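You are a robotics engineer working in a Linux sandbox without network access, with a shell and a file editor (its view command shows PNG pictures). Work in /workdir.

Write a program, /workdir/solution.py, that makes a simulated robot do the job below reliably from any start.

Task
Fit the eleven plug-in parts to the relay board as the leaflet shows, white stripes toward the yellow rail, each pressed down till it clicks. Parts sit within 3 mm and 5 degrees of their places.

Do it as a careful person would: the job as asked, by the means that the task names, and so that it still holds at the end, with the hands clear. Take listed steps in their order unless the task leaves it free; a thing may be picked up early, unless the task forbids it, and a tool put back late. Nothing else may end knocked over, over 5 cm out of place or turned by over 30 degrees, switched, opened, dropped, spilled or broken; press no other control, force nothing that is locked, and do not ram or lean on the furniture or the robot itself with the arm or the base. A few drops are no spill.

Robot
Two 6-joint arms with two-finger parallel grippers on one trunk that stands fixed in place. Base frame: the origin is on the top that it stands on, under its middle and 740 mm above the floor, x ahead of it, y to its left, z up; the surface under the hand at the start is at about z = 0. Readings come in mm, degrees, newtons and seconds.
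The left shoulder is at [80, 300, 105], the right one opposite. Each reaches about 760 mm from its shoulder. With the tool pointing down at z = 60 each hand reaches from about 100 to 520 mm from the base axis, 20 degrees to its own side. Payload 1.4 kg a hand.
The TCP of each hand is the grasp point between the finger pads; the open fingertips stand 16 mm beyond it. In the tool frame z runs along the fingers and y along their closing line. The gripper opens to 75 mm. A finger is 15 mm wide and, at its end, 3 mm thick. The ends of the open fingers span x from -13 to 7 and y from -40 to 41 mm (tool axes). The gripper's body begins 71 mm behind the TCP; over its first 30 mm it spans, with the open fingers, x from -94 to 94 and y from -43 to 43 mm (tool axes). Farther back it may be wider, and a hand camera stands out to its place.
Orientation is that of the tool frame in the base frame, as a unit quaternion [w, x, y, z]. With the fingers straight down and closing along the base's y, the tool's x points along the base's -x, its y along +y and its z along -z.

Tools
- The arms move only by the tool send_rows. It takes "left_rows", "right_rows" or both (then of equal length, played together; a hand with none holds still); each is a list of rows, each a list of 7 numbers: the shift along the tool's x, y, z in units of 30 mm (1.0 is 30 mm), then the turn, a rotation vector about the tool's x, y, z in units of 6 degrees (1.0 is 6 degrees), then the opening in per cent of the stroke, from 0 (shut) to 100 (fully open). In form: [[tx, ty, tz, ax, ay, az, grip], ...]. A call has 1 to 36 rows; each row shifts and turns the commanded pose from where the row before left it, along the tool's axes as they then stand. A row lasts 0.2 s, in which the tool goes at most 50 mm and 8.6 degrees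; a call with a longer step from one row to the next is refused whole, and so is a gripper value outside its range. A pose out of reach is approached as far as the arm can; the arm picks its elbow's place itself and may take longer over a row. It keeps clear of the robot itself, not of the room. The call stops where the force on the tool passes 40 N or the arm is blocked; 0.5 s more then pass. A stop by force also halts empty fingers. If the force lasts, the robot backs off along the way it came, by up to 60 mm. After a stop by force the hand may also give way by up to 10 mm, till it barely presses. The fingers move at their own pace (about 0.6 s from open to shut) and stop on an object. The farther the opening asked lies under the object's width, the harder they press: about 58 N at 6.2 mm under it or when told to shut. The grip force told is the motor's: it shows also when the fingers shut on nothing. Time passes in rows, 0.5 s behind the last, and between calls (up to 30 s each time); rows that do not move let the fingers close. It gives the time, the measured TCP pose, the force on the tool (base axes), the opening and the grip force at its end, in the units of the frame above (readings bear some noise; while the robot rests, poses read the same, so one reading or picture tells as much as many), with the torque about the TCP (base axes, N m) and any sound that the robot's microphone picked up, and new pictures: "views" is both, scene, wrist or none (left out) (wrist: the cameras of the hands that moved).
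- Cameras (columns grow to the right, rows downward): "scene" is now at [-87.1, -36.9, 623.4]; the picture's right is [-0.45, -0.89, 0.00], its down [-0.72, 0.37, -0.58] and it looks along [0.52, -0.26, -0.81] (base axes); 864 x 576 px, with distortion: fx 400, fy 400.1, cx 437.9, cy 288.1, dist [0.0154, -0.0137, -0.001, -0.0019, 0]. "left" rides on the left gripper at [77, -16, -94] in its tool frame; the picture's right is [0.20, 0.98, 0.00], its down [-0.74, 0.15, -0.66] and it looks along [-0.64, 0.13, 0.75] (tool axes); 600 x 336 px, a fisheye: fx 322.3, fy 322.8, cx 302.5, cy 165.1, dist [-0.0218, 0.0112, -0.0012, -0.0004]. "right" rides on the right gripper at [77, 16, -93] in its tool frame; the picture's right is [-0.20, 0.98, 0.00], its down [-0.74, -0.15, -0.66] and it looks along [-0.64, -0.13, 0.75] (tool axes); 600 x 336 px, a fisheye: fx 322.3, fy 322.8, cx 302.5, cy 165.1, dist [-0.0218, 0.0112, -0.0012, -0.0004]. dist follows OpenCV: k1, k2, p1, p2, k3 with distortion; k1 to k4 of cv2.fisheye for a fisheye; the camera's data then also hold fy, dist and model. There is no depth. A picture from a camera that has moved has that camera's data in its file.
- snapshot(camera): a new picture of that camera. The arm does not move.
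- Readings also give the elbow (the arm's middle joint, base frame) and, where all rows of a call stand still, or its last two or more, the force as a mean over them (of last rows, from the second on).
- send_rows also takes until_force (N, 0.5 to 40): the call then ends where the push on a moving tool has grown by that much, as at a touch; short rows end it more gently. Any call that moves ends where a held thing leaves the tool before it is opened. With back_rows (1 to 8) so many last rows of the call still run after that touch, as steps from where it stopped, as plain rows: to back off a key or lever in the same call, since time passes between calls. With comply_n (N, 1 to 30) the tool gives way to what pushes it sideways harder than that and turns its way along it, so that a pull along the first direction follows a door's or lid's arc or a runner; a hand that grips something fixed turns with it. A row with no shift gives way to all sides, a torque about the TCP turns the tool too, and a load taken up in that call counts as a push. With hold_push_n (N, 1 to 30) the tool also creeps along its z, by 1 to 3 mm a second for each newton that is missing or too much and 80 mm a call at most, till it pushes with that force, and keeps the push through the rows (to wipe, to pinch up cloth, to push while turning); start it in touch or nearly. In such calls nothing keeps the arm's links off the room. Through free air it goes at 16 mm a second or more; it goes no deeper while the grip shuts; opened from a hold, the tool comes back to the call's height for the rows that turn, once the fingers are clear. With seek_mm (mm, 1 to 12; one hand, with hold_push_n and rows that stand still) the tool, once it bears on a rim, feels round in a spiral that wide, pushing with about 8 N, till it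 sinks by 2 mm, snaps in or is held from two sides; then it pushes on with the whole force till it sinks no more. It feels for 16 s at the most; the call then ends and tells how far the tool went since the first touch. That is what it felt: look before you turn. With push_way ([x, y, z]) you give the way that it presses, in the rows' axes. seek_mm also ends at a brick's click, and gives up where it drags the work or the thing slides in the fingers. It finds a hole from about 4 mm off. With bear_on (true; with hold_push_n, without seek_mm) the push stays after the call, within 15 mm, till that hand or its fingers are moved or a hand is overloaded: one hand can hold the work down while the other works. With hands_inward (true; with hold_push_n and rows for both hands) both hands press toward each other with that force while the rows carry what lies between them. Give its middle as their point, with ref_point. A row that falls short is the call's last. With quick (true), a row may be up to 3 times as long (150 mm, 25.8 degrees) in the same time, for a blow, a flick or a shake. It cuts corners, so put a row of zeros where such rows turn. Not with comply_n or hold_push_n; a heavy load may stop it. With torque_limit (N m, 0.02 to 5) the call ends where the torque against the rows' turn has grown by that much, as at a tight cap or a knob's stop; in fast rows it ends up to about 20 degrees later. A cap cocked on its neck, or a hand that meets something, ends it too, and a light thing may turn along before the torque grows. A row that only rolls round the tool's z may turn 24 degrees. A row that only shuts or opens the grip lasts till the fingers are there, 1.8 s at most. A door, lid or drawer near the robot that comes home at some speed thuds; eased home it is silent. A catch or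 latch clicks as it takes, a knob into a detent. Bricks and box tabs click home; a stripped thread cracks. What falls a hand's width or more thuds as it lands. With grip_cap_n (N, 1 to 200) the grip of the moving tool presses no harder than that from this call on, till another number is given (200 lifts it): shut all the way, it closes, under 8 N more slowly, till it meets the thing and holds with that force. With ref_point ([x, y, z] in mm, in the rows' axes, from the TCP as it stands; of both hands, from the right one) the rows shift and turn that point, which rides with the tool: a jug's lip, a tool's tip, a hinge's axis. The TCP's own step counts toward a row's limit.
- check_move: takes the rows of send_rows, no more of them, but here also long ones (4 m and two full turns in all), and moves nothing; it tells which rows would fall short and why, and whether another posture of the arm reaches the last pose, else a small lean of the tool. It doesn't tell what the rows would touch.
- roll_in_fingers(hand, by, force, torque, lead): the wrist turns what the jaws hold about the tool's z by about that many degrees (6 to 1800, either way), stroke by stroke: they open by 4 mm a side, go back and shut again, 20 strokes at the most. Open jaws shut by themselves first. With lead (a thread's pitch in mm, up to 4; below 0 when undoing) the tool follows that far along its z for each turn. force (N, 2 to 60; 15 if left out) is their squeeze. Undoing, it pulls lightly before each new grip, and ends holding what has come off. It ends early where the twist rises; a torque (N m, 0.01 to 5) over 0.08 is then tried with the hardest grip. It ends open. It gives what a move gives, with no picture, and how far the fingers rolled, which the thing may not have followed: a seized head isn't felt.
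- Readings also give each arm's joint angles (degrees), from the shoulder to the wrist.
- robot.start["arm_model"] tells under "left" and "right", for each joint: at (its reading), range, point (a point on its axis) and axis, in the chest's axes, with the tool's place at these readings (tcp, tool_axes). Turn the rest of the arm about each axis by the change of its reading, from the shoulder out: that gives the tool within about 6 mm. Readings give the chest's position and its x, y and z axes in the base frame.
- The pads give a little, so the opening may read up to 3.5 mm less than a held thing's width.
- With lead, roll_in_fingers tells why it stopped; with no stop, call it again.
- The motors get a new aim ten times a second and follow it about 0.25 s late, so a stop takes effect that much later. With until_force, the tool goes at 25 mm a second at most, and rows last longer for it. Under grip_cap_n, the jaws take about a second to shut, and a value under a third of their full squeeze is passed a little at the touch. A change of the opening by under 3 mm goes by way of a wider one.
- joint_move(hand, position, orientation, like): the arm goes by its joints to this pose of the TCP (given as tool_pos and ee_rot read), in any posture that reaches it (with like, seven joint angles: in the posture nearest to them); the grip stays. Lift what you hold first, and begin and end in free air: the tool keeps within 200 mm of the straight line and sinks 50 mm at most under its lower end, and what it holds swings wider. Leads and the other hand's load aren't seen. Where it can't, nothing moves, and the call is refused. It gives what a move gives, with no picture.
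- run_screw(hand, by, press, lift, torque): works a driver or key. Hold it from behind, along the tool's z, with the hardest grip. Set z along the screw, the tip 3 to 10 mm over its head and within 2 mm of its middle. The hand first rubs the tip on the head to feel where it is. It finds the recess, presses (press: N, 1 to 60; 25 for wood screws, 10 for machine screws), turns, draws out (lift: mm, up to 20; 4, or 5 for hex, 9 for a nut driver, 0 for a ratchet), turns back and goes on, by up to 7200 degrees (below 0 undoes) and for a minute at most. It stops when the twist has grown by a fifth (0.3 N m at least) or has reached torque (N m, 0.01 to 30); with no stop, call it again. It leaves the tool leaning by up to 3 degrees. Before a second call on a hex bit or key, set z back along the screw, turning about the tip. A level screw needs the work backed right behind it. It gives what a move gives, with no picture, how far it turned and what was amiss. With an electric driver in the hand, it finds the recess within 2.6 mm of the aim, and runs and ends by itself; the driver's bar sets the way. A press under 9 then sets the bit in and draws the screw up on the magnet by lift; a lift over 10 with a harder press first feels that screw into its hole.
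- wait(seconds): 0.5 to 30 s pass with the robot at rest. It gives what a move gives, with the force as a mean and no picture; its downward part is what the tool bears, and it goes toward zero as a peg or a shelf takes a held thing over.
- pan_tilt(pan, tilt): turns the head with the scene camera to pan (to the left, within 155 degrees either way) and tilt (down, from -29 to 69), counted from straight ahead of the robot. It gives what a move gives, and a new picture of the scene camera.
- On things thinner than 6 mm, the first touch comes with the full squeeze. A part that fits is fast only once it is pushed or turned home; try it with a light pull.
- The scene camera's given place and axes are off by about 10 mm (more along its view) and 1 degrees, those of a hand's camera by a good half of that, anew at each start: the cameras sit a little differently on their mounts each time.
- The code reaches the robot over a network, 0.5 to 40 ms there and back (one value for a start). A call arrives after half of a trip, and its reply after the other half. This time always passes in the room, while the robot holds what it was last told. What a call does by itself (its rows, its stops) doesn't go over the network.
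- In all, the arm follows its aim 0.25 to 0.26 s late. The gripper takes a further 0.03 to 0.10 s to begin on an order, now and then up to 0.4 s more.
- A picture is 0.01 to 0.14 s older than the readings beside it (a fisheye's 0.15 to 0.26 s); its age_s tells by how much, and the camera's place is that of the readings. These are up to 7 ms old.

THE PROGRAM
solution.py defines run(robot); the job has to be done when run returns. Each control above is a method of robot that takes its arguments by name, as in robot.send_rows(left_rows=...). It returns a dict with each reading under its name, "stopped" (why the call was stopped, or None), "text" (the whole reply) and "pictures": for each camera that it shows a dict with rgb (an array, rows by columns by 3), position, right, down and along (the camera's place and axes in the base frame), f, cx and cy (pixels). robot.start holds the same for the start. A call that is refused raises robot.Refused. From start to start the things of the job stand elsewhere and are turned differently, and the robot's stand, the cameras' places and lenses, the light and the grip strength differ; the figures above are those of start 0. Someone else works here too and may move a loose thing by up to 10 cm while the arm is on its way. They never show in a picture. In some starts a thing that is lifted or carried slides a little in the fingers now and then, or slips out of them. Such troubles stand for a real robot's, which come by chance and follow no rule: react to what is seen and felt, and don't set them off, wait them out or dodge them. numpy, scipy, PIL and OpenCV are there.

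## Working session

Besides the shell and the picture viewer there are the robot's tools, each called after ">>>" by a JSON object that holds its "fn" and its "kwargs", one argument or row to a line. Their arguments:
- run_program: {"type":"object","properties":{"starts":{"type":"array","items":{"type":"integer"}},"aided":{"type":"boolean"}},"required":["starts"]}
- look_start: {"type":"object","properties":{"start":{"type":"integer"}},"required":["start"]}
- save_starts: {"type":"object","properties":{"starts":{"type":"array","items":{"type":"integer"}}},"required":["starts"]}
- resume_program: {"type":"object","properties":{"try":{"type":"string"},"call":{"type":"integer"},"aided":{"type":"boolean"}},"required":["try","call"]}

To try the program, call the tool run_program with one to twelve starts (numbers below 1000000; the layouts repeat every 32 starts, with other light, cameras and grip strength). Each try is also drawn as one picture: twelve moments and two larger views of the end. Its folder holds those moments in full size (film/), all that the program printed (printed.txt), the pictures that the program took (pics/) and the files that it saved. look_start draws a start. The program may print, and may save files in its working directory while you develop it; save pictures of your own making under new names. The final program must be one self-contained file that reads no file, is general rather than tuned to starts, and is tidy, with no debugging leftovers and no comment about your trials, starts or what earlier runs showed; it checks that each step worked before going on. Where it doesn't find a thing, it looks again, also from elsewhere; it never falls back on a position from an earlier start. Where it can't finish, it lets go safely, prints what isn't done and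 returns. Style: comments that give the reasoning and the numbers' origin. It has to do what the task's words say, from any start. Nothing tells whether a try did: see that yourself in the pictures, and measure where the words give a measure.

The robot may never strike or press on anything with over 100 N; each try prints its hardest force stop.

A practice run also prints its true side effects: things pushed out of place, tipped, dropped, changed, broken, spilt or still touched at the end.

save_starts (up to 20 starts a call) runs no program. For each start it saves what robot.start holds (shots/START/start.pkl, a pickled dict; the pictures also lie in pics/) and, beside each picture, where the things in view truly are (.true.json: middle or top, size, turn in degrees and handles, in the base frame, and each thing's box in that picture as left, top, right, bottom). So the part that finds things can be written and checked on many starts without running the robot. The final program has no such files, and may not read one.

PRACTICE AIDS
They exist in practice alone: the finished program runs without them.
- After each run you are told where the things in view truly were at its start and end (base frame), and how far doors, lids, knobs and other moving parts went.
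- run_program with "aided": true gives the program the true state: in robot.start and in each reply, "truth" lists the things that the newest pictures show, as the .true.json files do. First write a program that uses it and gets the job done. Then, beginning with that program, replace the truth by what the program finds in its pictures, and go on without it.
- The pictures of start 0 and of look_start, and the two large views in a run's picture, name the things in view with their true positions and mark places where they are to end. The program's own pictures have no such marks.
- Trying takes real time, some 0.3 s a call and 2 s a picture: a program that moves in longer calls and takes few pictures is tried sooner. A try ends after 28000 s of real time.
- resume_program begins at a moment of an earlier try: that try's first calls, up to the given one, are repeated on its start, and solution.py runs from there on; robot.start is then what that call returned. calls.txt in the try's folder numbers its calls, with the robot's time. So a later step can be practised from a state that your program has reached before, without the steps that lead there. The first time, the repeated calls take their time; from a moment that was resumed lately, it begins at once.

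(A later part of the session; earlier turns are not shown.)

```bash
cd /workdir; cat src/82_job.py
```

```text
# ------------------------------------------------------------------------------- the job

class Job(Hands):
    """Fits the parts one by one, in the leaflet's order."""

    def __init__(self, robot):
        super().__init__(robot)
        # Grasps that were tried to no avail, by kind: the arm, and the tool's pose.
        self.failures = collections.defaultdict(list)
        self.fetched, self.false_spots = collections.Counter(), []

    def first_look(self):
        """Use the pictures of the start, while the arms still stand as they show them."""
        pictures = self.robot.start["pictures"]
        scene = self.develop(pictures["scene"])
        for hand, arm in self.arms.items():
            self.sight_fingers(self.develop(pictures[hand], arm))
        self.find_fixtures(scene)

    def prepare(self):
        """Find the fixtures, calibrate the arm that has the board, and spot the parts."""
        for heading in (0, -35, 35, -70, 70):
            if not self.leaflet:
                self.find_fixtures(self.overlook(400 * about_z(heading)[:, 0]))
        if not self.leaflet:
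            raise Setback("the board or the leaflet is not to be seen")
        self.look_round()
        self.make_ready(self.fitter)
        self.board.doubt = 1.0
        for block in self.look_round():
            self.look_down(self.fitter, block.middle)

    def make_ready(self, arm):
        if arm not in self.calibrated:
            self.calibrate(arm, 7 if arm is self.fitter else 5)
            self.calibrated.add(arm)

    # ---- finding

    def known(self, kind):
        """A part of this kind whose pose is known, after looking at the spots of its colour."""
        def remoteness(thing):
            seen_before = sum(np.linalg.norm(thing.middle - point) < 40 for point in self.false_spots)
            return np.linalg.norm(thing.middle - self.board.middle) + 1000 * seen_before

        for _ in range(8):
            parts = [part for part in self.parts if part.kind is kind]
            spots = [spot for spot in self.spots if spot.colour == kind.colour]
            if parts or not spots:
                break
            self.examine(min(spots, key=remoteness))
        return min(parts, key=remoteness, default=None)

    def examine(self, spot):
        """Inspect a spot with the nearer arm, and with the other if that leaves it unclear."""
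        for arm in sorted(self.arms.values(), key=lambda arm: arm is not self.nearest_arm(spot.middle)):
            if np.linalg.norm(spot.middle - arm.base) < 800:
                self.make_ready(arm)
                part = self.inspect(spot, arm)
                if part:
                    return part
                if not self.seen_unclearly:
                    break
        self.false_spots.append(spot.middle)
        self.forget_spots(spot.colour, spot.middle)
        return None

    def find(self, kind):
        """A part of this kind, or None. If none is known, look round with the head, and then with
        the hands at all that the head cannot see to be bare bench."""
        part = self.known(kind)
        if not part:
            self.look_round()
            part = self.known(kind)
        hidden = BENCH_GRID[self.on_bench(BENCH_GRID) & ~self.clear_now]
        while not part and len(hidden) > 12:
            crowd = [len(near) for near in KDTree(hidden).query_ball_point(hidden, 90)]
            point = hidden[np.argmax(crowd)]
            arm = self.nearest_arm(point)
            self.make_ready(arm)
            picture = self.look_down(arm, point)
            distances = np.linalg.norm(hidden - point, axis=1)
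            looked_at = np.array([distance < 60 or distance < 130 and bool(picture and self.unhidden(picture, other + 12 * UP))
                                  for other, distance in zip(hidden, distances)])
            hidden, part = hidden[~looked_at], self.known(kind)
        return part

    # ---- bringing a part to its socket

    def seats(self, name, kind):
        seat = self.board.pose @ seat_of(name, kind)[0]
        return np.array([seat] if kind.striped else [seat, seat @ pose(about_z(180))])

    def shunned(self, arm, kind, tools):
        """A cost for grasps that are like ones that have failed."""
        costs = np.zeros(len(tools))
        for hand, tool in self.failures[kind]:
            turned = np.abs(tools[:, :3, :3] - tool[:3, :3]).sum((1, 2))
            costs += (hand is arm) * 4 * np.exp(-turned / 1.5) * (np.linalg.norm(tools[:, :3, 3] - tool[:3, 3], axis=1) < 50)
        return costs

    def advance(self, name, part):
        """One step with a part: into its socket, or to where that is easier."""
        kind = part.kind
        for spot in [spot for spot in self.spots if np.linalg.norm(spot.middle - part.middle) < 75]:
            if spot in self.spots:
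                self.examine(spot)
        if part not in self.parts:
            return
        plan = Plan(self, kind, self.seats(name, kind), [part])
        tools = part.pose @ plan.grasps.frames
        picks = plan.picks(part, lambda arm: self.shunned(arm, kind, tools) + (arm is not self.fitter))
        for _, arm, index in picks[:25]:
            if self.can_reach(arm, plan.rooms[arm], tools[index], plan.grasps.widths[index] + 6):
                self.failures[kind].append((arm, tools[index]))
                self.pick(arm, part, plan.grasps.frames[index], plan.grasps.widths[index])
                return self.deliver(arm, name, plan, plan.grasps.seating[index])
        return self.shift_roughly(part, plan.rooms)

    def can_reach(self, arm, room, tool, opening):
        hover = way_out(room, tool, opening)
        if hover is not None and self.can_go(arm, arm.postures_for(hover), opening):
            self.make_ready(arm)
            return True
        return False

    def shift_roughly(self, part, rooms):
        """Fetch or drag a part that no proper grasp can take where it lies."""
        kind, options = part.kind, []
        for arm, room in rooms.items():
            found = rough_grasps(room, part)
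            shunned = self.shunned(arm, kind, np.array([tool for _, tool, _ in found]).reshape(-1, 4, 4))
            options += [(cost + extra, arm, tool, width, None) for (cost, tool, width), extra in zip(found, shunned)]
            for rank, shift in enumerate(drag_shifts(room, part)[:12:3]):
                tools = np.array(drag_touches(room, part, shift)).reshape(-1, 4, 4)
                costs = 5 + rank / 2 + np.arange(len(tools)) / 40 + self.shunned(arm, kind, tools)
                options += [(cost, arm, tool, 0.0, shift) for cost, tool in zip(costs, tools)]
        for _, arm, tool, width, shift in sorted(options, key=lambda option: option[0])[:150]:
            if self.can_reach(arm, rooms[arm], tool, width and width + 3):
                self.failures[kind].append((arm, tool))
                if shift is not None:
                    return self.drag(arm, part, tool, shift)
                self.pick(arm, part, inverse(part.pose) @ tool, width, rough=True)
                # If fetching it once has not helped, it lies on a side that no grasp can undo.
                self.fetched[kind] += 1
                return self.put_aside(arm, topple=self.fetched[kind] % 2 == 0)
        self.lose(part)
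        raise Setback(f"no way to get at the {kind.name}")

    def deliver(self, arm, name, plan, may_seat):
        load = arm.load
        self.look_at_load(arm)
        for is_seat, frame in plan.destinations(arm, load, may_seat):
            tool = frame @ inverse(load.in_tool)
            hover = shifted(tool, 32 * UP) if is_seat else way_out(plan.rooms[arm], tool, load.width, load)
            if hover is not None and self.can_go(arm, arm.postures_for(hover)):
                if not is_seat:
                    return self.set_down(arm, frame)
                return self.insert(arm, name, inverse(self.board.pose) @ frame)
        raise Setback(f"the {load.kind.name} cannot go anywhere as it is held")

    # ---- plugging in

    def aim(self, arm, seat):
        """The tool's pose when the load is home, from one picture of both load and socket."""
        picture = self.look_at_load(arm)
        others = [*self.bodies([self.board]), arm.load.body(picture.tool)]
        fit = Fit([picture], BOARD, self.board.pose, stiffness(2.5, 0.8), (8, 5, 3, 2, 2), others,
                  pivot=apply(self.board.pose, seat[:3, 3]))
        target = (fit.pose if fit.share > 0.3 else self.board.pose) @ seat @ inverse(arm.load.in_tool)
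        if hold_costs(self.room(arm), shifted(target, 2 * UP)[None], arm.load.width, 0.5)[0] == np.inf:
            raise Setback(f"the {arm.load.kind.name} cannot be seated as it now sits")
        return target

    def insert(self, arm, name, seat):
        """Plug the load into its socket till it clicks."""
        load = arm.load
        for attempt in range(3):
            # A green part that has slid in the fingers does not show that over the green board.
            if attempt and load.kind.colour == "green":
                self.show_load(arm)
            if not attempt or load.kind.colour == "green":
                self.go(arm, arm.postures_for(shifted(self.board.pose @ seat @ inverse(load.in_tool), 32 * UP)))
                arm.slide(shifted(self.aim(arm, seat), 19 * UP), rest=1)
            target = self.aim(arm, seat)
            arm.slide(shifted(target, 16 * UP), rest=1)
            arm.settle(shifted(target, 13 * UP), 1.0)
            arm.slide(shifted(target, 9 * UP), 2, rest=1)
            if self.push_home(arm, target):
                break
            arm.slide(shifted(target, 20 * UP), 6, rest=1)
        else:
            self.leave(arm)
            raise Setback(f"the {load.kind.name} does not go into {name}")
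        arm.load = None
        arm.send([], opening=load.width + 7, rest=1)
        self.leave(arm)
        self.fitted[name] = Thing(load.kind, load.kind.shape, self.board.pose @ seat, doubt=0.5)
        self.confirm(name, arm, [self.snap(arm)], popped="pop" in arm.sounds.rpartition("snap")[2])

    def push_home(self, arm, target):
        """Let the pins feel for their slots, then press harder and harder. True at the click."""
        pins, arm.sounds = arm.load.in_tool[:3, 3], ""
        start = shifted(target, 7 * UP)
        arm.bear([start], [-3 * UP], pins, rest=2)
        for sideways in (1.6, 2.4, 3.2):
            # Against the friction of pins and joints, 2.4 N move the part about 3 mm.
            angles = np.radians(np.arange(30, 361, 30))
            circle = np.c_[sideways * np.cos(angles), sideways * np.sin(angles), np.full(12, -3)]
            arm.bear([start] * 13, [*circle, -3 * UP], pins)
            self.check_grip(arm)
            here = arm.tool
            # What sinks past the seat without a click is beside the socket.
            if here[2, 3] < target[2, 3] - 1.5 and "snap" not in arm.sounds:
                break
            for force in (7, 12, 17, 22, 27):
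                if "snap" in arm.sounds:
                    break
                before = arm.tool[2, 3]
                arm.bear([shifted(here, (target[2, 3] + 1 - here[2, 3]) * UP)], [-force * UP], pins)
                # Pins that stand on the socket's floor are not forced.
                if force >= 12 and arm.tool[2, 3] > max(before - 1, target[2, 3] + 5):
                    break
            if "snap" in arm.sounds:
                return True
        return False

    # ---- checking

    def shows_seated(self, part, pictures):
        """Whether the pictures show a part in its seat, and its stripe on the right side."""
        bodies = self.bodies([part])
        crops = [Crop(picture, part.middle, part.kind.colour, bodies) for picture in pictures]
        right, wrong = (Guess(part.kind, part.pose @ pose(about_z(angle)), False, crops, bodies, stiffness(1.5, 0.7))
                        for angle in (0, 180))
        return (right.filled + 1.5 * right.fit.share > 1.0 and is_seated(right.pose, part)
                and (not part.kind.striped or right.merit > 0.97 * wrong.merit))

    def confirm(self, name, arm, pictures, popped=False):
        """Make sure of a part that has clicked. If in doubt, it is inspected like a loose one; it
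        counts as loose if it is then found elsewhere, is gone, or was heard to come out."""
        part = self.fitted[name]
        if pictures and not popped and self.shows_seated(part, pictures):
            return
        del self.fitted[name]
        try:
            found = self.inspect(Spot(part.kind.colour, part.middle, 500), arm)
        except Setback:
            found, self.seen_unclearly = None, True
        # A green part is hard to make out on the green board, so there the click is believed.
        unsure = not found and (self.seen_unclearly or part.kind.colour == "green")
        if popped or not (unsure or found and is_seated(found.pose, part)):
            raise Setback(f"the {part.kind.name} is not seated in {name}")
        self.parts = [other for other in self.parts if other is not found]
        self.forget_spots(part.kind.colour, part.middle)
        self.fitted[name] = part

    def review(self):
        """Look the whole board over from above."""
        arm = self.fitter
        pictures = [self.look_down(arm, apply(self.board.pose, (x, 0, PCB_TOP))) for x in (-60, 60)]
        for name in list(self.fitted):
            with self.trying(name):
                self.confirm(name, arm, [picture for picture in pictures if picture])

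    # ---- the whole

    @property
    def troubles(self):
        """A picture that shows nothing of use can leave a fit without data: a setback too."""
        return Setback, self.robot.Refused, ValueError, IndexError, cv2.error

    @contextlib.contextmanager
    def trying(self, what):
        """After a setback the hands are made free, and the job goes on."""
        try:
            yield
        except self.troubles as trouble:
            print(f"setback at {what}: {trouble}")
            self.free_hands()

    def free_hands(self):
        """Draw the hands out from between things and set down what they hold: on a bare place,
        or as a last resort straight below, so that nothing is ever dropped."""
        for arm, last_resort in itertools.product(self.arms.values(), (False, False, False, True)):
            try:
                self.check_grip(arm)
                spheres = arm.load and arm.load.spheres
                if not arm.parked and self.room(arm, travel=True).gaps(arm.posture[None], arm.width, spheres).min() < 0:
                    self.leave(arm)
                if arm.load and last_resort:
                    height = apply(arm.tool, spheres[:, :3])[:, 2].min()
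                    self.lose(self.lower_and_release(arm, shifted(arm.tool, -height * UP)))
                elif arm.load:
                    self.put_aside(arm)
            except self.troubles as trouble:
                print(f"setback at freeing the {arm.hand} hand: {trouble}")

    def fit(self, name, kind):
        """A part may have to be dragged, fetched, turned and handed over before it can go in."""
        for _ in range(10):
            with self.trying(name):
                part = self.find(kind)
                if not part:
                    print(f"no {kind.name} is to be found")
                    break
                self.advance(name, part)
            if name in self.fitted:
                del self.failures[kind], self.fetched[kind]
                break

    def fit_all(self, step):
        """What fails is tried again after the rest of its step, which may have been in the way."""
        for name in 2 * list(step):
            if name not in self.fitted:
                self.fit(name, KINDS[step[name]])

    def assemble(self):
        with self.trying("the first look"):
            self.first_look()
        for _ in range(3):
            with self.trying("getting ready"):
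                self.prepare()
                break
        else:
            return
        for step in STEPS:
            self.fit_all(step)
        with self.trying("the last look"):
            self.review()
        self.fit_all(PARTS)

    def work(self):
        try:
            self.assemble()
            for arm in 2 * list(self.arms.values()):
                with self.trying("drawing back"):
                    if self.leaflet and not arm.parked:
                        self.park(arm)
        except Stuck as stuck:
            print(stuck)
            with contextlib.suppress(Stuck):
                self.free_hands()
        left = [f"{name} ({kind})" for name, kind in PARTS.items() if name not in self.fitted]
        print("not fitted: " + ", ".join(left) if left else "all eleven parts are fitted")


def is_seated(frame, part):
    """The task's limits: 3 mm and 5 degrees. A fuse fits either way round."""
    miss = inverse(part.pose) @ frame
    angle = min(angle_of(about_z(spin) @ miss[:3, :3]) for spin in ((0,) if part.kind.striped else (0, 180)))
    return np.linalg.norm(apply(miss, part.shape.middle) - part.shape.middle) < 3 and angle < 5


def run(robot):
    Job(robot).work()
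```

```bash
cd /workdir; cat src/78_hands.py
```

```text
# ------------------------------------------------------------------------ handling parts

def in_axes(frame, information):
    """An information matrix that is given in a frame's axes, in those of the base."""
    axes = np.kron(np.eye(2), frame[:3, :3])
    return axes @ information @ axes.T


class Hands(Inventory):
    """Takes parts up and sets them down. Each step is aimed from a picture taken just before."""

    def approach(self, arm, target):
        """A slow straight move that ends at a touch. Gives how far it stayed short, in mm. The
        joints' friction alone can stop it once, so only a try that gains nothing is a touch."""
        way = unit((target - arm.tool)[:3, 3])
        for _ in range(4):
            before = arm.tool
            arm.slide(target, 10, rest=1, until_force=13)
            short, gained = (target - arm.tool)[:3, 3] @ way, (arm.tool - before)[:3, 3] @ way
            if short < 1.2:
                return 0.0
            if gained < 0.7 and (arm.reply["stopped"] or arm.force @ way < -5):
                break
        arm.relax()
        return short

    def leave(self, arm, without=()):
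        """Draw the hand out from between things."""
        room = self.room(arm, without)
        for distance in (40, 20):
            end = way_out(room, arm.tool, arm.width, arm.load, distance)
            if end is not None:
                return arm.slide(end, 14, rest=1)
        return arm.slide(shifted(arm.tool, -30 * arm.tool[:3, 2]), 10, rest=1)

    def recheck(self, picture, part):
        """Fit a part anew in a close picture. If it is not as it was, it becomes a spot again."""
        bodies = self.bodies([part])
        crop = Crop(picture, part.middle, part.kind.colour, bodies)
        moved = crop.likeliest(part.kind, part.pose, grid_in((-12, -12, 0), (12, 12, 0), 2), UP, (-6, 0, 6), part.middle)
        guess = max((Guess(part.kind, start, part.resting, [crop], bodies, part.prior(2.5, 3, 1.2, 0.7))
                     for start in (part.pose, moved)), key=lambda guess: guess.filled + 1.5 * guess.fit.share)
        if guess.fit.share < 0.3 or guess.filled + 1.5 * guess.fit.share < 1.2:
            self.lose(part)
            self.notice(picture)
            raise Setback(f"the {part.kind.name} is not where it was")
        self.notice(picture, sure=part)
        return guess.pose

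    def lose(self, part, shift=0.0):
        """The part has to be looked at again before anything more is done with it."""
        if part in self.parts:
            self.parts.remove(part)
        self.spots.append(Spot(part.kind.colour, part.middle + shift, 500))

    def reach_for(self, arm, part, tool, opening):
        """Bring the fingers to a pose at a part, aimed anew from 40 mm away. Gives the part's
        pose in the tool frame."""
        hover = way_out(self.room(arm, [part], alone=True), tool, opening)
        if hover is None:
            raise Setback("no straight way to the part")
        self.go(arm, arm.postures_for(hover), opening)
        way, grasp = hover[:3, 3] - tool[:3, 3], inverse(part.pose) @ tool
        seen = self.recheck(self.snap(arm), part)
        tool = within_reach(arm, seen @ grasp)
        arm.slide(within_reach(arm, shifted(tool, 0.7 * way)), rest=1)
        short = self.approach(arm, tool)
        # Shut fingers, which are to drag the part, may as well bear on pins that stand up.
        if short > (4 if opening else 8):
            self.leave(arm, [part])
            self.lose(part)
            raise Setback(f"the fingers met something {short:.0f} mm early")
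        arm.settle(shifted(tool, (short and short + 0.7) * unit(way)), 1.2)
        return inverse(arm.tool) @ seen

    def pick(self, arm, part, grasp, width, rough=False):
        """Take a part by a grasp (the tool's pose in the part's frame) and lift it."""
        room, tool = self.room(arm, [part], alone=True), part.pose @ grasp
        # Open as wide as leaves the fingers as far from other things as from the part.
        plays = np.array([8, 6, 4.5, 3, 2, 1.5])
        free = [room.gaps(arm.postures_for(tool[None]), width + 2 * play)[0] for play in plays]
        free = [gap[:-1].min() if gap[-1] > min(free[-1][-1], 1.5) - 0.3 else -1 for gap in free]
        opening = min(width + 2 * plays[np.argmax(np.minimum(free, plays))], STROKE)
        in_tool = self.reach_for(arm, part, tool, opening)
        arm.send([], opening=0, rest=1, grip_cap_n=25 if rough else 200)
        # The pads give by up to 3.5 mm.
        if not (arm.width > 4 if rough else width - 4.5 < arm.width < width + 2.5):
            felt = arm.width
            arm.send([], opening=opening, rest=1)
            self.leave(arm, [part])
            self.lose(part)
            raise Setback(f"the fingers closed to {felt:.1f} mm, not {width:.1f}")
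        self.parts.remove(part)
        arm.load = Load(part.kind, in_tool if rough else squared_up(in_tool, grasp), arm.width + 1 if rough else width)
        self.leave(arm)
        self.check_grip(arm)

    def sight_load(self, picture, load):
        """Find how the part now sits in the fingers. It can slide between the pads and turn about
        their closing line, but hardly in other ways. False if it is not made out."""
        kind, tool = load.kind, picture.tool
        expected, pivot = tool @ load.in_tool, apply(tool, (0, 0, 8))
        bodies = self.bodies()
        crop = Crop(picture, apply(expected, kind.shape.middle), kind.colour, bodies)
        slides = grid_in((-10, 0, -8), (10, 0, 12), 2) @ tool[:3, :3].T
        start, spin = expected, 1
        if kind.name == "buzzer":
            # Held by its round can, it can also spin about that.
            start, spin = crop.likeliest(kind, expected, slides[np.linalg.norm(slides, axis=1) < 3], expected[:3, 2],
                                         range(-60, 61, 5), apply(expected, kind.shape.solids[2][1].mean(0))), 3
        slid = crop.likeliest(kind, start, slides, tool[:3, 1], range(-40, 41, 5), pivot)
        kept, moved = (Guess(kind, frame, False, [crop], bodies, in_axes(tool, stiffness([s, 0.5, s], [1, 2 * s, spin])))
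                       for frame, s in ((expected, 1.0), (slid, 3)))
        # The farther it would have slid, the more clearly that has to show.
        angle, distance = angle_of(inverse(expected) @ moved.pose), np.linalg.norm(moved.middle - kept.middle)
        due = max((0.04 + 0.004 * angle + 0.01 * distance) * kept.merit, angle + 8 * distance)
        guess = moved if moved.merit > kept.merit + due and moved.fit.share > kept.fit.share - 0.02 else kept
        load.in_tool = inverse(tool) @ guess.pose
        # With its own colour behind it, too little of a part stands out to speak against it.
        return guess.filled + 1.5 * guess.fit.share > 0.65 or guess.telling < 200

    def look_at_load(self, arm):
        """A picture in which the load has been found anew."""
        self.check_grip(arm)
        picture = self.snap(arm)
        if abs(arm.width - arm.load.width + 1) > 3.5 or not self.sight_load(picture, arm.load):
            raise Setback(f"the {arm.load.kind.name} sits amiss in the fingers")
        return picture

    def show_load(self, arm):
        """Carry the load to the nearest place where the camera sees no board behind it, and find
        it anew there."""
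        start, load = arm.tool, arm.load
        eye = (start @ self.survey.mount(arm.hand))[:3, 3]
        rays = unit(apply(start @ load.in_tool, load.kind.shape.hull) - eye)
        for shift in sorted(grid_in((-240, -240, 30), (240, 240, 90), 30), key=np.linalg.norm):
            posture = arm.postures_for(shifted(start, shift))
            if ((cast([self.board.body], eye + shift, rays)[1] < 0).all() and arm.spare(posture) > 3
                    and self.room(arm, travel=True).clearance(posture[None], load.width, load.spheres)[0] > 10
                    and self.can_go(arm, posture)):
                self.go(arm, posture)
                self.look_at_load(arm)
                return

    def set_down(self, arm, frame):
        """Set the load down in a pose, and see how it has come to rest."""
        load = arm.load
        hover = way_out(self.room(arm, alone=True), frame @ inverse(load.in_tool), load.width, load)
        if hover is None:
            raise Setback("no straight way down")
        self.go(arm, arm.postures_for(hover))
        picture = self.look_at_load(arm)
        self.notice(picture, [load.body(picture.tool)])
        tool = frame @ inverse(load.in_tool)
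        if hold_costs(self.room(arm), shifted(tool, 1.5 * UP)[None], load.width, 1)[0] == np.inf:
            raise Setback("the part cannot be set down as it now sits")
        arm.slide(shifted(tool, 7 * UP), 14, rest=1)
        part = self.lower_and_release(arm, tool)
        flat = laid_flat(load.kind, part.pose, self.ground)
        if flat is not None:
            part.pose, part.resting = flat, True
        part.pose = self.recheck(self.snap(arm), part)

    def lower_and_release(self, arm, tool):
        """Lower the load till it bears on the bench, and let go of it."""
        load = arm.load
        self.approach(arm, shifted(tool, -6 * UP))
        self.check_grip(arm)
        part = Thing(load.kind, load.kind.shape, arm.tool @ load.in_tool, False, 1.5)
        arm.load = None
        arm.send([], opening=load.width + 12, rest=1)
        self.leave(arm)
        self.parts.append(part)
        return part

    def put_aside(self, arm, topple=False):
        """Set the load down on a bare place as it hangs in the fingers, or if need be with these
        nearer to upright. To `topple` it, it is tilted so far that it falls onto another side."""
        load, room, held = arm.load, self.room(arm, alone=True), arm.tool[:3, :3]
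        upright = rotvec_of(turn_between(held[:, 2], -UP))
        choices = ([held @ about_y(angle) for angle in (70, -70, 50, -50)] if topple
                   else [turn(share * upright) @ held for share in (0, 0.3, 0.6, 1)])
        axes = np.array([about_z(heading) @ choice for choice in choices for heading in range(0, 360, 15)])
        lowest = np.vstack([load.spheres, finger_spheres(load.width + 12)])
        heights = -(axes[:, 2] @ lowest[:, :3].T - lowest[:, 3]).min(1)
        tools = np.array([[pose(rotation, place + (height + 0.5) * UP) for rotation, height in zip(axes, heights)]
                          for place in self.bare_places()]).reshape(-1, len(axes), 4, 4)
        costs = hold_costs(room, tools, load.width, 6) + np.repeat([0, 3, 5, 6], 24)
        costs += np.linalg.norm(tools[..., :3, 3] - self.fitter.base, axis=-1) / 200
        for index in np.argsort(costs.ravel())[:30]:
            tool = tools.reshape(-1, 4, 4)[index]
            hover = way_out(room, tool, load.width, load) if costs.flat[index] < np.inf else None
            if hover is not None and self.can_go(arm, arm.postures_for(hover)):
                self.go(arm, arm.postures_for(hover))
                return self.lose(self.lower_and_release(arm, tool))
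        raise Setback("no place to put the part")

    def drag(self, arm, part, tool, shift):
        """Draw a part along the bench: the fingertips grip better on it than it does on the bench."""
        raised = shifted(tool, 3 * UP)
        self.reach_for(arm, part, raised, 0.0)
        start, tip = shifted(arm.tool, -3 * UP), (0, 0, FINGERTIP)
        shares = np.r_[0, 0, 0, np.linspace(0, 1, int(np.linalg.norm(shift) / 3))]
        arm.bear([shifted(start, share * shift) for share in shares], [-4 * UP + 2 * unit(shift) * (share > 0) for share in shares], tip)
        gone = (arm.tool - start)[:3, 3] * [1, 1, 0]
        self.leave(arm, [part])
        self.lose(part, gone)


def within_reach(arm, tool):
    """The pose itself, or one up to 6 mm nearer to the arm's base if that is needed."""
    inward = unit((arm.base - tool[:3, 3]) * [1, 1, 0])
    for distance in np.arange(0, 6.1, 0.5):
        if arm.spare(arm.postures_for(shifted(tool, distance * inward))) > 0.5:
            return shifted(tool, distance * inward)
    raise Setback("the part is out of reach")
```

```bash
cd /workdir; cat src/70_grasp.py src/72_rough.py src/74_plan.py
```

```text
# ---------------------------------------------------------------------- choosing a grasp

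# How far the fingers lean from a part's upright, about their closing line. Close over the bench
# the hand can lean 38 degrees toward its heel, and 53 toward its camera if the fingertips are
# 19 mm up. So only one lean lets it stand a thin part up.
STANDING_UP = -52.5
LEANS = [*range(-180, -60, 15), *range(-60, 61, 5), *range(75, 180, 15), STANDING_UP]


def sides_of(kind):
    """The pairs of faces that the fingers can close on: heading of the faces, their middle, the
    width across them, their length, and their lowest and highest z."""
    solids = [points for material, points in kind.shape.solids if material == kind.colour]
    body = solids[0] if kind.striped else np.vstack(solids)
    (wide, deep, _), heights = np.ptp(body, axis=0), (body[:, 2].min(), body[:, 2].max())
    sides = [(heading, np.zeros(3), *((wide, deep) if heading % 180 else (deep, wide)), heights)
             for heading in (0, 90, 180, 270)]
    if kind.name == "buzzer":
        # Its can is round: the pads meet it along a line, from any side.
        can = solids[1]
        sides += [(heading, can.mean(0) * [1, 1, 0], np.ptp(can[:, 0]), 8, (heights[1], can[:, 2].max()))
                  for heading in range(0, 360, 30)]
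    return sides


class Grasps:
    """All grasps on a kind of part: the tool's poses in the part's frame, the widths held, and
    costs that rise as the pads get less to hold. `seating` ones stay above a socket's rim."""

    def __init__(self, kind):
        rim = next(seat_of(name, kind)[1] for name in PARTS if PARTS[name] == kind.name)
        entries = [entry for side in sides_of(kind) for lean in LEANS for entry in self.on_side(side, lean, rim)]
        self.frames, self.widths, self.costs, self.seating = (np.array(column) for column in zip(*entries))

    @staticmethod
    def on_side(side, lean, rim):
        """For one lean, the best place of the fingertips under each set of limits."""
        heading, middle, width, length, (bottom, top) = side
        on_can = middle.any()
        if on_can and (abs(lean) > 50 or lean % 10):
            return
        axes = about_y(lean) @ np.diag([-1.0, 1, -1])
        face, tips = (np.array(list(itertools.product(np.arange(-half, half + 0.1, step), [0], heights)))
                      for half, step, heights in ((length / 2 - 0.5, 1.0, np.arange(bottom + 0.5, top, 1.0)),
                                                  (length / 2 // 1 + 3, 1.0, np.arange(bottom - 2, top, 0.75))))
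        x, _, z = np.moveaxis((face - tips[:, None]) @ axes, -1, 0)
        # The pad is 14 mm wide and is counted from 1 to 26 mm behind the fingertip.
        covered = (x > -8) & (x < 6) & (z < -1) & (z > -26)
        area = covered.sum(1)
        merit = np.minimum(area, 240) + 0.1 * area - 14 * np.abs(covered @ face[:, 0]) / np.maximum(area, 1)
        outline = tips[:, None] + np.array([(5.6, 0, 0), (-6.6, 0, 0), (-29.6, 0, -29)]) @ axes.T
        lowest, farthest = outline[..., 2].min(1), (-np.sign(lean) * outline[..., 0]).max(1)
        above_rim = lowest > max(rim + 1.5, bottom + 1 if on_can else 0)
        standing, lying = lowest > 2, farthest < length / 2 - (0.5 if length < 10 else 2)
        shallow = np.where(covered, z, 0).min(1) > -10
        limits = [above_rim] * (abs(lean) <= 60) + [standing & shallow] * (abs(lean) <= 60 and lean % 10 == 0)
        if abs(lean) >= 30 and not on_can:
            limits += [above_rim & lying] * (abs(lean) <= 60) + [lying] * (lean % 15 == 0)
        if lean == STANDING_UP:
            limits = [lying & (tips[:, 2] > 18.5)]
        for best in {np.argmax(np.where(limit, merit, -999)) for limit in limits}:
            if area[best] >= 36 and merit[best] > 10:
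                frame = pose(about_z(heading), middle) @ pose(axes, tips[best] - FINGERTIP * axes[:, 2])
                yield frame, width, 12 / np.sqrt(area[best]), above_rim[best] and abs(lean) <= 60


def hold_costs(room, tools, widths, play, steepest=0.3):
    """For tool poses of any array shape, the cost of holding a part there with the fingers
    `play` mm off each side; infinite where the arm cannot get there or something is in the way."""
    arm = room.arm
    postures = arm.postures_for(tools)
    spare = arm.spare(postures)
    costs = np.full(spare.shape, np.inf)
    possible = (spare > 3) & (tools[..., 2, 2] < -steepest)
    possible[possible] = (carried(tools[possible], room.palm)[..., 2] - room.palm[:, 3]).min(1) > room.PALM_MARGIN
    widths = np.broadcast_to(widths, spare.shape)
    for width in np.unique(widths[possible]):
        chosen = possible & (widths == width)
        found = room.gaps(postures[chosen], width + 2 * play, most=12)
        own = own_gaps(arm, postures[chosen], width + 2 * play)
        # The last block is the bench, which the fingertips may graze.
        gap = np.minimum(found[:, :-1].min(1), (own - 1) / 3)
        costs[chosen] = np.where((gap > 0.2) & (found[:, -1] > 0.1), 2.5 / (np.maximum(gap, 0) + 1), np.inf)
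    # The arm is surer with its joints off their ends and its fingers near upright.
    return costs + 0.08 * np.maximum(15 - spare, 0) + 1.5 * (1 + tools[..., 2, 2])


def push_costs(arm, tools, seats):
    """To press a part home (with 17 N or so) the command goes far past the arm. The robot lets
    it do that only as far as the arm itself could go."""
    postures = arm.postures_for(tools)
    aims = postures + arm.strain(postures, -17 * UP, seats[:, :3, 3])
    return np.clip(-0.08 * own_gaps(arm, aims, 20), 0, 4) + np.clip(-0.3 * arm.spare(aims), 0, 4)


grasps_on = functools.cache(Grasps)


def way_out(room, tool, opening, load=None, distance=40):
    """The end of the freest straight way from a tool pose, or None. Empty fingers leave a part
    sideways to their closing line; a load goes straight up where the arm can do that."""
    back, up = -tool[:3, 2], UP if load else unit(UP - tool[:3, 1] * tool[2, 1])
    found = []
    for rank, way in enumerate((up, unit(up + back), back)):
        line = np.array([shifted(tool, step * way) for step in np.linspace(0, distance, 9)])
        postures = room.arm.postures_for(line)
        free = room.clearance(postures, opening, load and load.spheres, most=4)
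        if room.arm.spare(postures).min() > 1.5 and free[1:].min() > min(free[0], 1) - 0.5:
            found.append((free[1:].mean() - rank * (1 if load else 0.1), rank, line[-1]))
    return max(found)[2] if found else None


def squared_up(in_tool, grasp):
    """Closing, the pads turn a part's faces square to them and bring it to their middle."""
    across, point = in_tool[:3, :3] @ grasp[:3, 1], apply(in_tool @ grasp, (0, 0, 8))
    return twisted(in_tool, np.r_[0, -point[1], 0, rotvec_of(turn_between(across, [0, 1, 0]))], point)


class Load:
    """A part in a hand: its pose in the tool frame, and the width at which it is held."""

    def __init__(self, kind, in_tool, width):
        self.kind, self.in_tool, self.width = kind, in_tool, width

    @property
    def spheres(self):
        return shape_spheres(self.kind.shape, self.in_tool)

    def body(self, tool):
        return self.kind.shape, tool @ self.in_tool

# ---------------------------------------------------------------- parts that lie awkwardly

FINE_ATTITUDES = np.array([attitude(*angles) for angles in itertools.product(
    np.arange(-45, 83, 7.5), range(-45, 46, 15), range(-110, 111, 10))])


def rough_grasps(room, part):
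    """Grasps that are only good for fetching a part: on any two opposite faces, and up to 35
    degrees askew. Gives (cost, tool pose, room that the part needs between the fingers)."""
    arm, shape, kind = room.arm, part.shape, part.kind
    body = np.vstack([points for material, points in shape.solids if material == kind.colour])
    bulk = grid_in(shape.low, shape.high, 3)
    bulk = np.vstack([bulk[shape.distance(bulk) < 0.5], shape.hull])
    steps = np.array(list(itertools.product(np.arange(-14, 14.1, 2), [0], np.arange(-16, 13, 1.5))))
    tools, widths, costs = [], [], []
    for axes in about_z(heading_of(part.middle - arm.base)) @ FINE_ATTITUDES:
        closing = np.abs(axes[:, 1] @ part.pose[:3, :3])
        across = closing.argmax()
        tool = pose(axes, part.middle - FINGERTIP * axes[:, 2])
        if closing[across] < 0.81 or arm.spare(arm.postures_for(shifted(tool, -14 * axes[:, 2]))) < 0:
            continue
        to_tool, covered = inverse(tool) @ part.pose, []
        for end in (shape.low, shape.high):
            low, high = np.where(np.arange(3) == across, end, [body.min(0) + 1, body.max(0) - 1])
            x, _, z = np.moveaxis(apply(to_tool, grid_in(low, high, 2)) - steps[:, None], -1, 0)
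            covered.append(4 * ((np.abs(x + 0.6) < 6) & (z < FINGERTIP - 1.5) & (z > -10)).sum(1))
        area = np.minimum(*covered)
        x, y, z = np.moveaxis(apply(to_tool, bulk) - steps[area > 18, None], -1, 0)
        passed = (z < FINGERTIP + 1) & (x < 8) & (x > -9 - 0.85 * np.maximum(14 - z, 0))
        near, far = np.where(passed, y, 99).min(1), np.where(passed, y, -99).max(1)
        places = steps[area > 18] + np.outer((near + far) / 2, [0, 1, 0])
        tools += [shifted(tool, axes @ place) for place in places]
        widths += list(2 * np.ceil((far - near) / 2))
        costs += list(16 / np.sqrt(area[area > 18]) + 12 * (1 - closing[across]) + (across == 2))
    if not tools:
        return []
    tools, widths, costs = np.array(tools), np.array(widths), np.array(costs)
    tips = np.array([carried(tools, np.array([(x, 0, FINGERTIP)]))[:, 0, 2] for x in (-6.6, 5.4)]).min(0)
    keep = np.flatnonzero((tips - np.abs(tools[:, 2, 1]) * (widths / 2 + 4) > 0.5) & (widths < STROKE - 8)
                          & (arm.spare(arm.postures_for(tools)) > 3))
    keep = np.random.default_rng(0).permutation(keep)[:15000]
    costs = costs[keep] + hold_costs(room, tools[keep], widths[keep], 1.5)
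    return [(costs[i], tools[keep[i]], widths[keep[i]]) for i in np.argsort(costs)[:300] if costs[i] < np.inf]


def drag_points(part, shift):
    """Points on a part's top at which fingertips can draw it along a shift, and their merits."""
    eye = part.middle + 900 * UP
    rays = unit(part.middle + grid_in((-24, -24, 0), (24, 24, 0), 2) - eye)
    depth, body, _, normal = cast([part.body], eye, rays)
    points = eye + rays * depth[:, None]
    on_top = (body == 0) & (normal[:, 2] > 0.7)
    if on_top.any():
        on_top &= points[:, 2] > np.percentile(points[on_top, 2], 60) - (4 if part.resting else 12)
    inset = cv2.distanceTransform(on_top.reshape(25, 25).astype(np.uint8), cv2.DIST_L2, 3).ravel() * 2
    points, inset = points[inset > 3], inset[inset > 3]
    # The bench's friction (about 0.6) slants the line of the force. Where that line meets the
    # bench beyond the part's feet, the part tips over instead of sliding.
    corners = apply(part.pose, part.shape.hull)
    level = corners[:, 2].min()
    feet = corners[corners[:, 2] < level + 1.5, None] + grid_in((-0.2, -0.2, 0), (0.2, 0.2, 0), 1)
    sides = ConvexHull(feet.reshape(-1, 3)[:, :2]).equations
    met = points[:, :2] + 0.6 * (points[:, 2:] - level) * unit(shift)[:2]
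    beyond = (met @ sides[:, :2].T + sides[:, 2]).max(1)
    return points, np.minimum(inset, 6) - np.clip(beyond + 5, 0, 9) - 0.15 * np.linalg.norm(met - part.middle[:2], axis=1)


def drag_shifts(room, part):
    """Shifts along the bench that a part has room for, the most useful first: away from what
    stands around it, and to between 230 and 600 mm from the arm's base."""
    outline = shape_spheres(part.shape, shifted(part.pose, 1.5 * UP))[:, :3]
    blocks = [block for block in room.blocks[:-1] if block.distance(part.middle * [1, 1, 0] + outline[:, 2].min() * UP)
              > 1.6 or block.distance(part.middle) < 0]
    found = []
    for heading in range(0, 360, 15):
        way = about_z(heading)[:, 0]
        steadiness = drag_points(part, way)[1].max(initial=-20)
        for length in (30, 45, 65):
            free = gaps(blocks, outline + np.linspace(0, length, 8)[:, None, None] * way, 0, 20).min(1)
            reach = np.linalg.norm((part.middle + length * way - room.arm.base)[:2])
            if free[1:].min() > min(free[0], 2) - 0.2:
                merit = free[-1] + 3 * steadiness - 0.6 * max(reach - 600, 230 - reach, 0) - 0.05 * length
                found.append((merit, heading, length, length * way))
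    return [entry[-1] for entry in sorted(found, reverse=True)]


def drag_touches(room, part, shift):
    """Tool poses in which the shut fingertips bear on a part's top and can make the shift."""
    arm, (points, merit) = room.arm, drag_points(part, shift)
    points, merit = points[merit > merit.max(initial=-99) - 5], merit[merit > merit.max(initial=-99) - 5]
    axes = about_z(heading_of(part.middle - arm.base)) @ FINE_ATTITUDES
    axes = axes[(axes[:, 2, 0] < 0.15 - 0.9 * axes[:, 2, 2]) & (axes[:, 2, 0] > -0.9)]
    corners = axes @ np.array([(x, y, FINGERTIP - 1) for x in (-6.6, 5.4) for y in (-2.9, 2.9)]).T
    weights = np.exp(-corners[:, 2:] / 0.7)
    tools = np.tile(np.eye(4), (len(points), len(axes), 1, 1))
    tools[..., :3, :3] = axes
    tools[..., :3, 3] = points[:, None] - (corners * weights).sum(2) / weights.sum(2)
    costs = np.repeat(-0.5 * merit, len(axes))
    tools = tools.reshape(-1, 4, 4)
    keep = np.flatnonzero(arm.spare(arm.postures_for(tools)) > 3)
    keep = np.random.default_rng(0).permutation(keep)[:4000]
    tools, costs = tools[keep], costs[keep]
    # The hand follows the part down if that gives way.
    for move in (0 * UP, shift / 2 - 3 * UP, shift - 5 * UP):
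        costs = costs + hold_costs(room, pose(position=move) @ tools, 0.0, 0, steepest=0.1) / 3
    return [tools[i] for i in np.argsort(costs)[:40] if costs[i] < np.inf]

# ------------------------------------------------------------------- planning a part's way

class Plan:
    """The cheapest way of a part into its seat, if need be by way of bare places on the bench,
    where it is set down to be taken anew or by the other hand."""

    REGRASP = 3.0       # what one more setting down costs, next to the costs of `hold_costs`
    PLAY = 3.0          # the least room between an open finger and the part

    def __init__(self, cell, kind, seats, without=()):
        self.cell, self.kind, self.seats, self.grasps = cell, kind, seats, grasps_on(kind)
        self.rooms = {arm: cell.room(arm, without, alone=True) for arm in cell.arms.values()}
        self.seating = {}
        for arm in self.rooms:
            costs = np.where(self.grasps.seating, self.holding(arm, seats), np.inf)
            seat, grasp = np.nonzero(costs < np.inf)
            costs[seat, grasp] += push_costs(arm, seats[seat] @ self.grasps.frames[grasp], seats[seat])
            self.seating[arm] = costs.min(0)

    def holding(self, arm, frames):
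        """Costs of holding the part in each of these poses (rows) by each grasp (columns)."""
        return hold_costs(self.rooms[arm], frames[:, None] @ self.grasps.frames, self.grasps.widths, self.PLAY)

    def stops(self):
        """Poses in which the part can be set down, the cost of going on from each, and for each
        arm the cost of bringing it there, and on, by each grasp."""
        kind, frames, risks = self.kind, [], []
        # A fuse cannot stand on its blades, and a part on its top gains nothing.
        ways = [way for way in kind.lying[:5] if kind.striped or abs(way[2, 0]) < 0.1 and way[2, 2] < 0.5]
        for place, way, heading in itertools.product(self.cell.bare_places(), ways, range(0, 360, 15)):
            axes = about_z(heading) @ way
            middle, lowest = axes @ kind.shape.middle, (kind.shape.hull @ axes[2]).min()
            frames.append(pose(axes, place - (*middle[:2], lowest)))
            risks.append(self.REGRASP + (way[2, 2] < 0.5))
        frames = np.array(frames).reshape(-1, 4, 4)
        holds = {arm: self.holding(arm, frames) for arm in self.rooms}
        onward = self.seating
        for _ in range(3):
            values = risks + np.min([(holds[arm] + self.grasps.costs + onward[arm]).min(1) for arm in holds], 0)
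            onward = {arm: np.minimum(self.seating[arm], (holds[arm] + values[:, None]).min(0, initial=np.inf))
                      for arm in holds}
        return frames, values, onward

    def picks(self, part, penalty):
        """The arms and grasps to take the part with, and their costs, cheapest first."""
        here = {arm: self.holding(arm, part.pose[None])[0] + self.grasps.costs + penalty(arm) for arm in self.rooms}
        costs = {arm: here[arm] + self.seating[arm] for arm in here}
        # A way by a bare place costs 7 or so at the least; it need not be planned if it cannot win.
        if min(cost.min() for cost in costs.values()) > 7:
            costs = {arm: here[arm] + self.stops[2][arm] for arm in here}
        return sorted(((cost[index], arm, index) for arm, cost in costs.items()
                       for index in np.flatnonzero(cost < np.inf)), key=lambda entry: entry[0])

    def destinations(self, arm, load, may_seat=True):
        """Where a part, held as it is, can go: (is a seat, pose), the best first."""
        def costs(frames):
            return hold_costs(self.rooms[arm], frames @ inverse(load.in_tool), load.width, self.PLAY - 1)

        seating = costs(self.seats) if may_seat else np.full(len(self.seats), np.inf)
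        for index in np.argsort(seating + push_costs(arm, self.seats @ inverse(load.in_tool), self.seats)):
            if seating[index] < 6:
                yield True, self.seats[index]
        frames, values, _ = self.stops
        staging = costs(frames) + np.minimum(values, 100)
        for index in np.argsort(staging)[:20]:
            if staging[index] < np.inf:
                yield False, frames[index]
```

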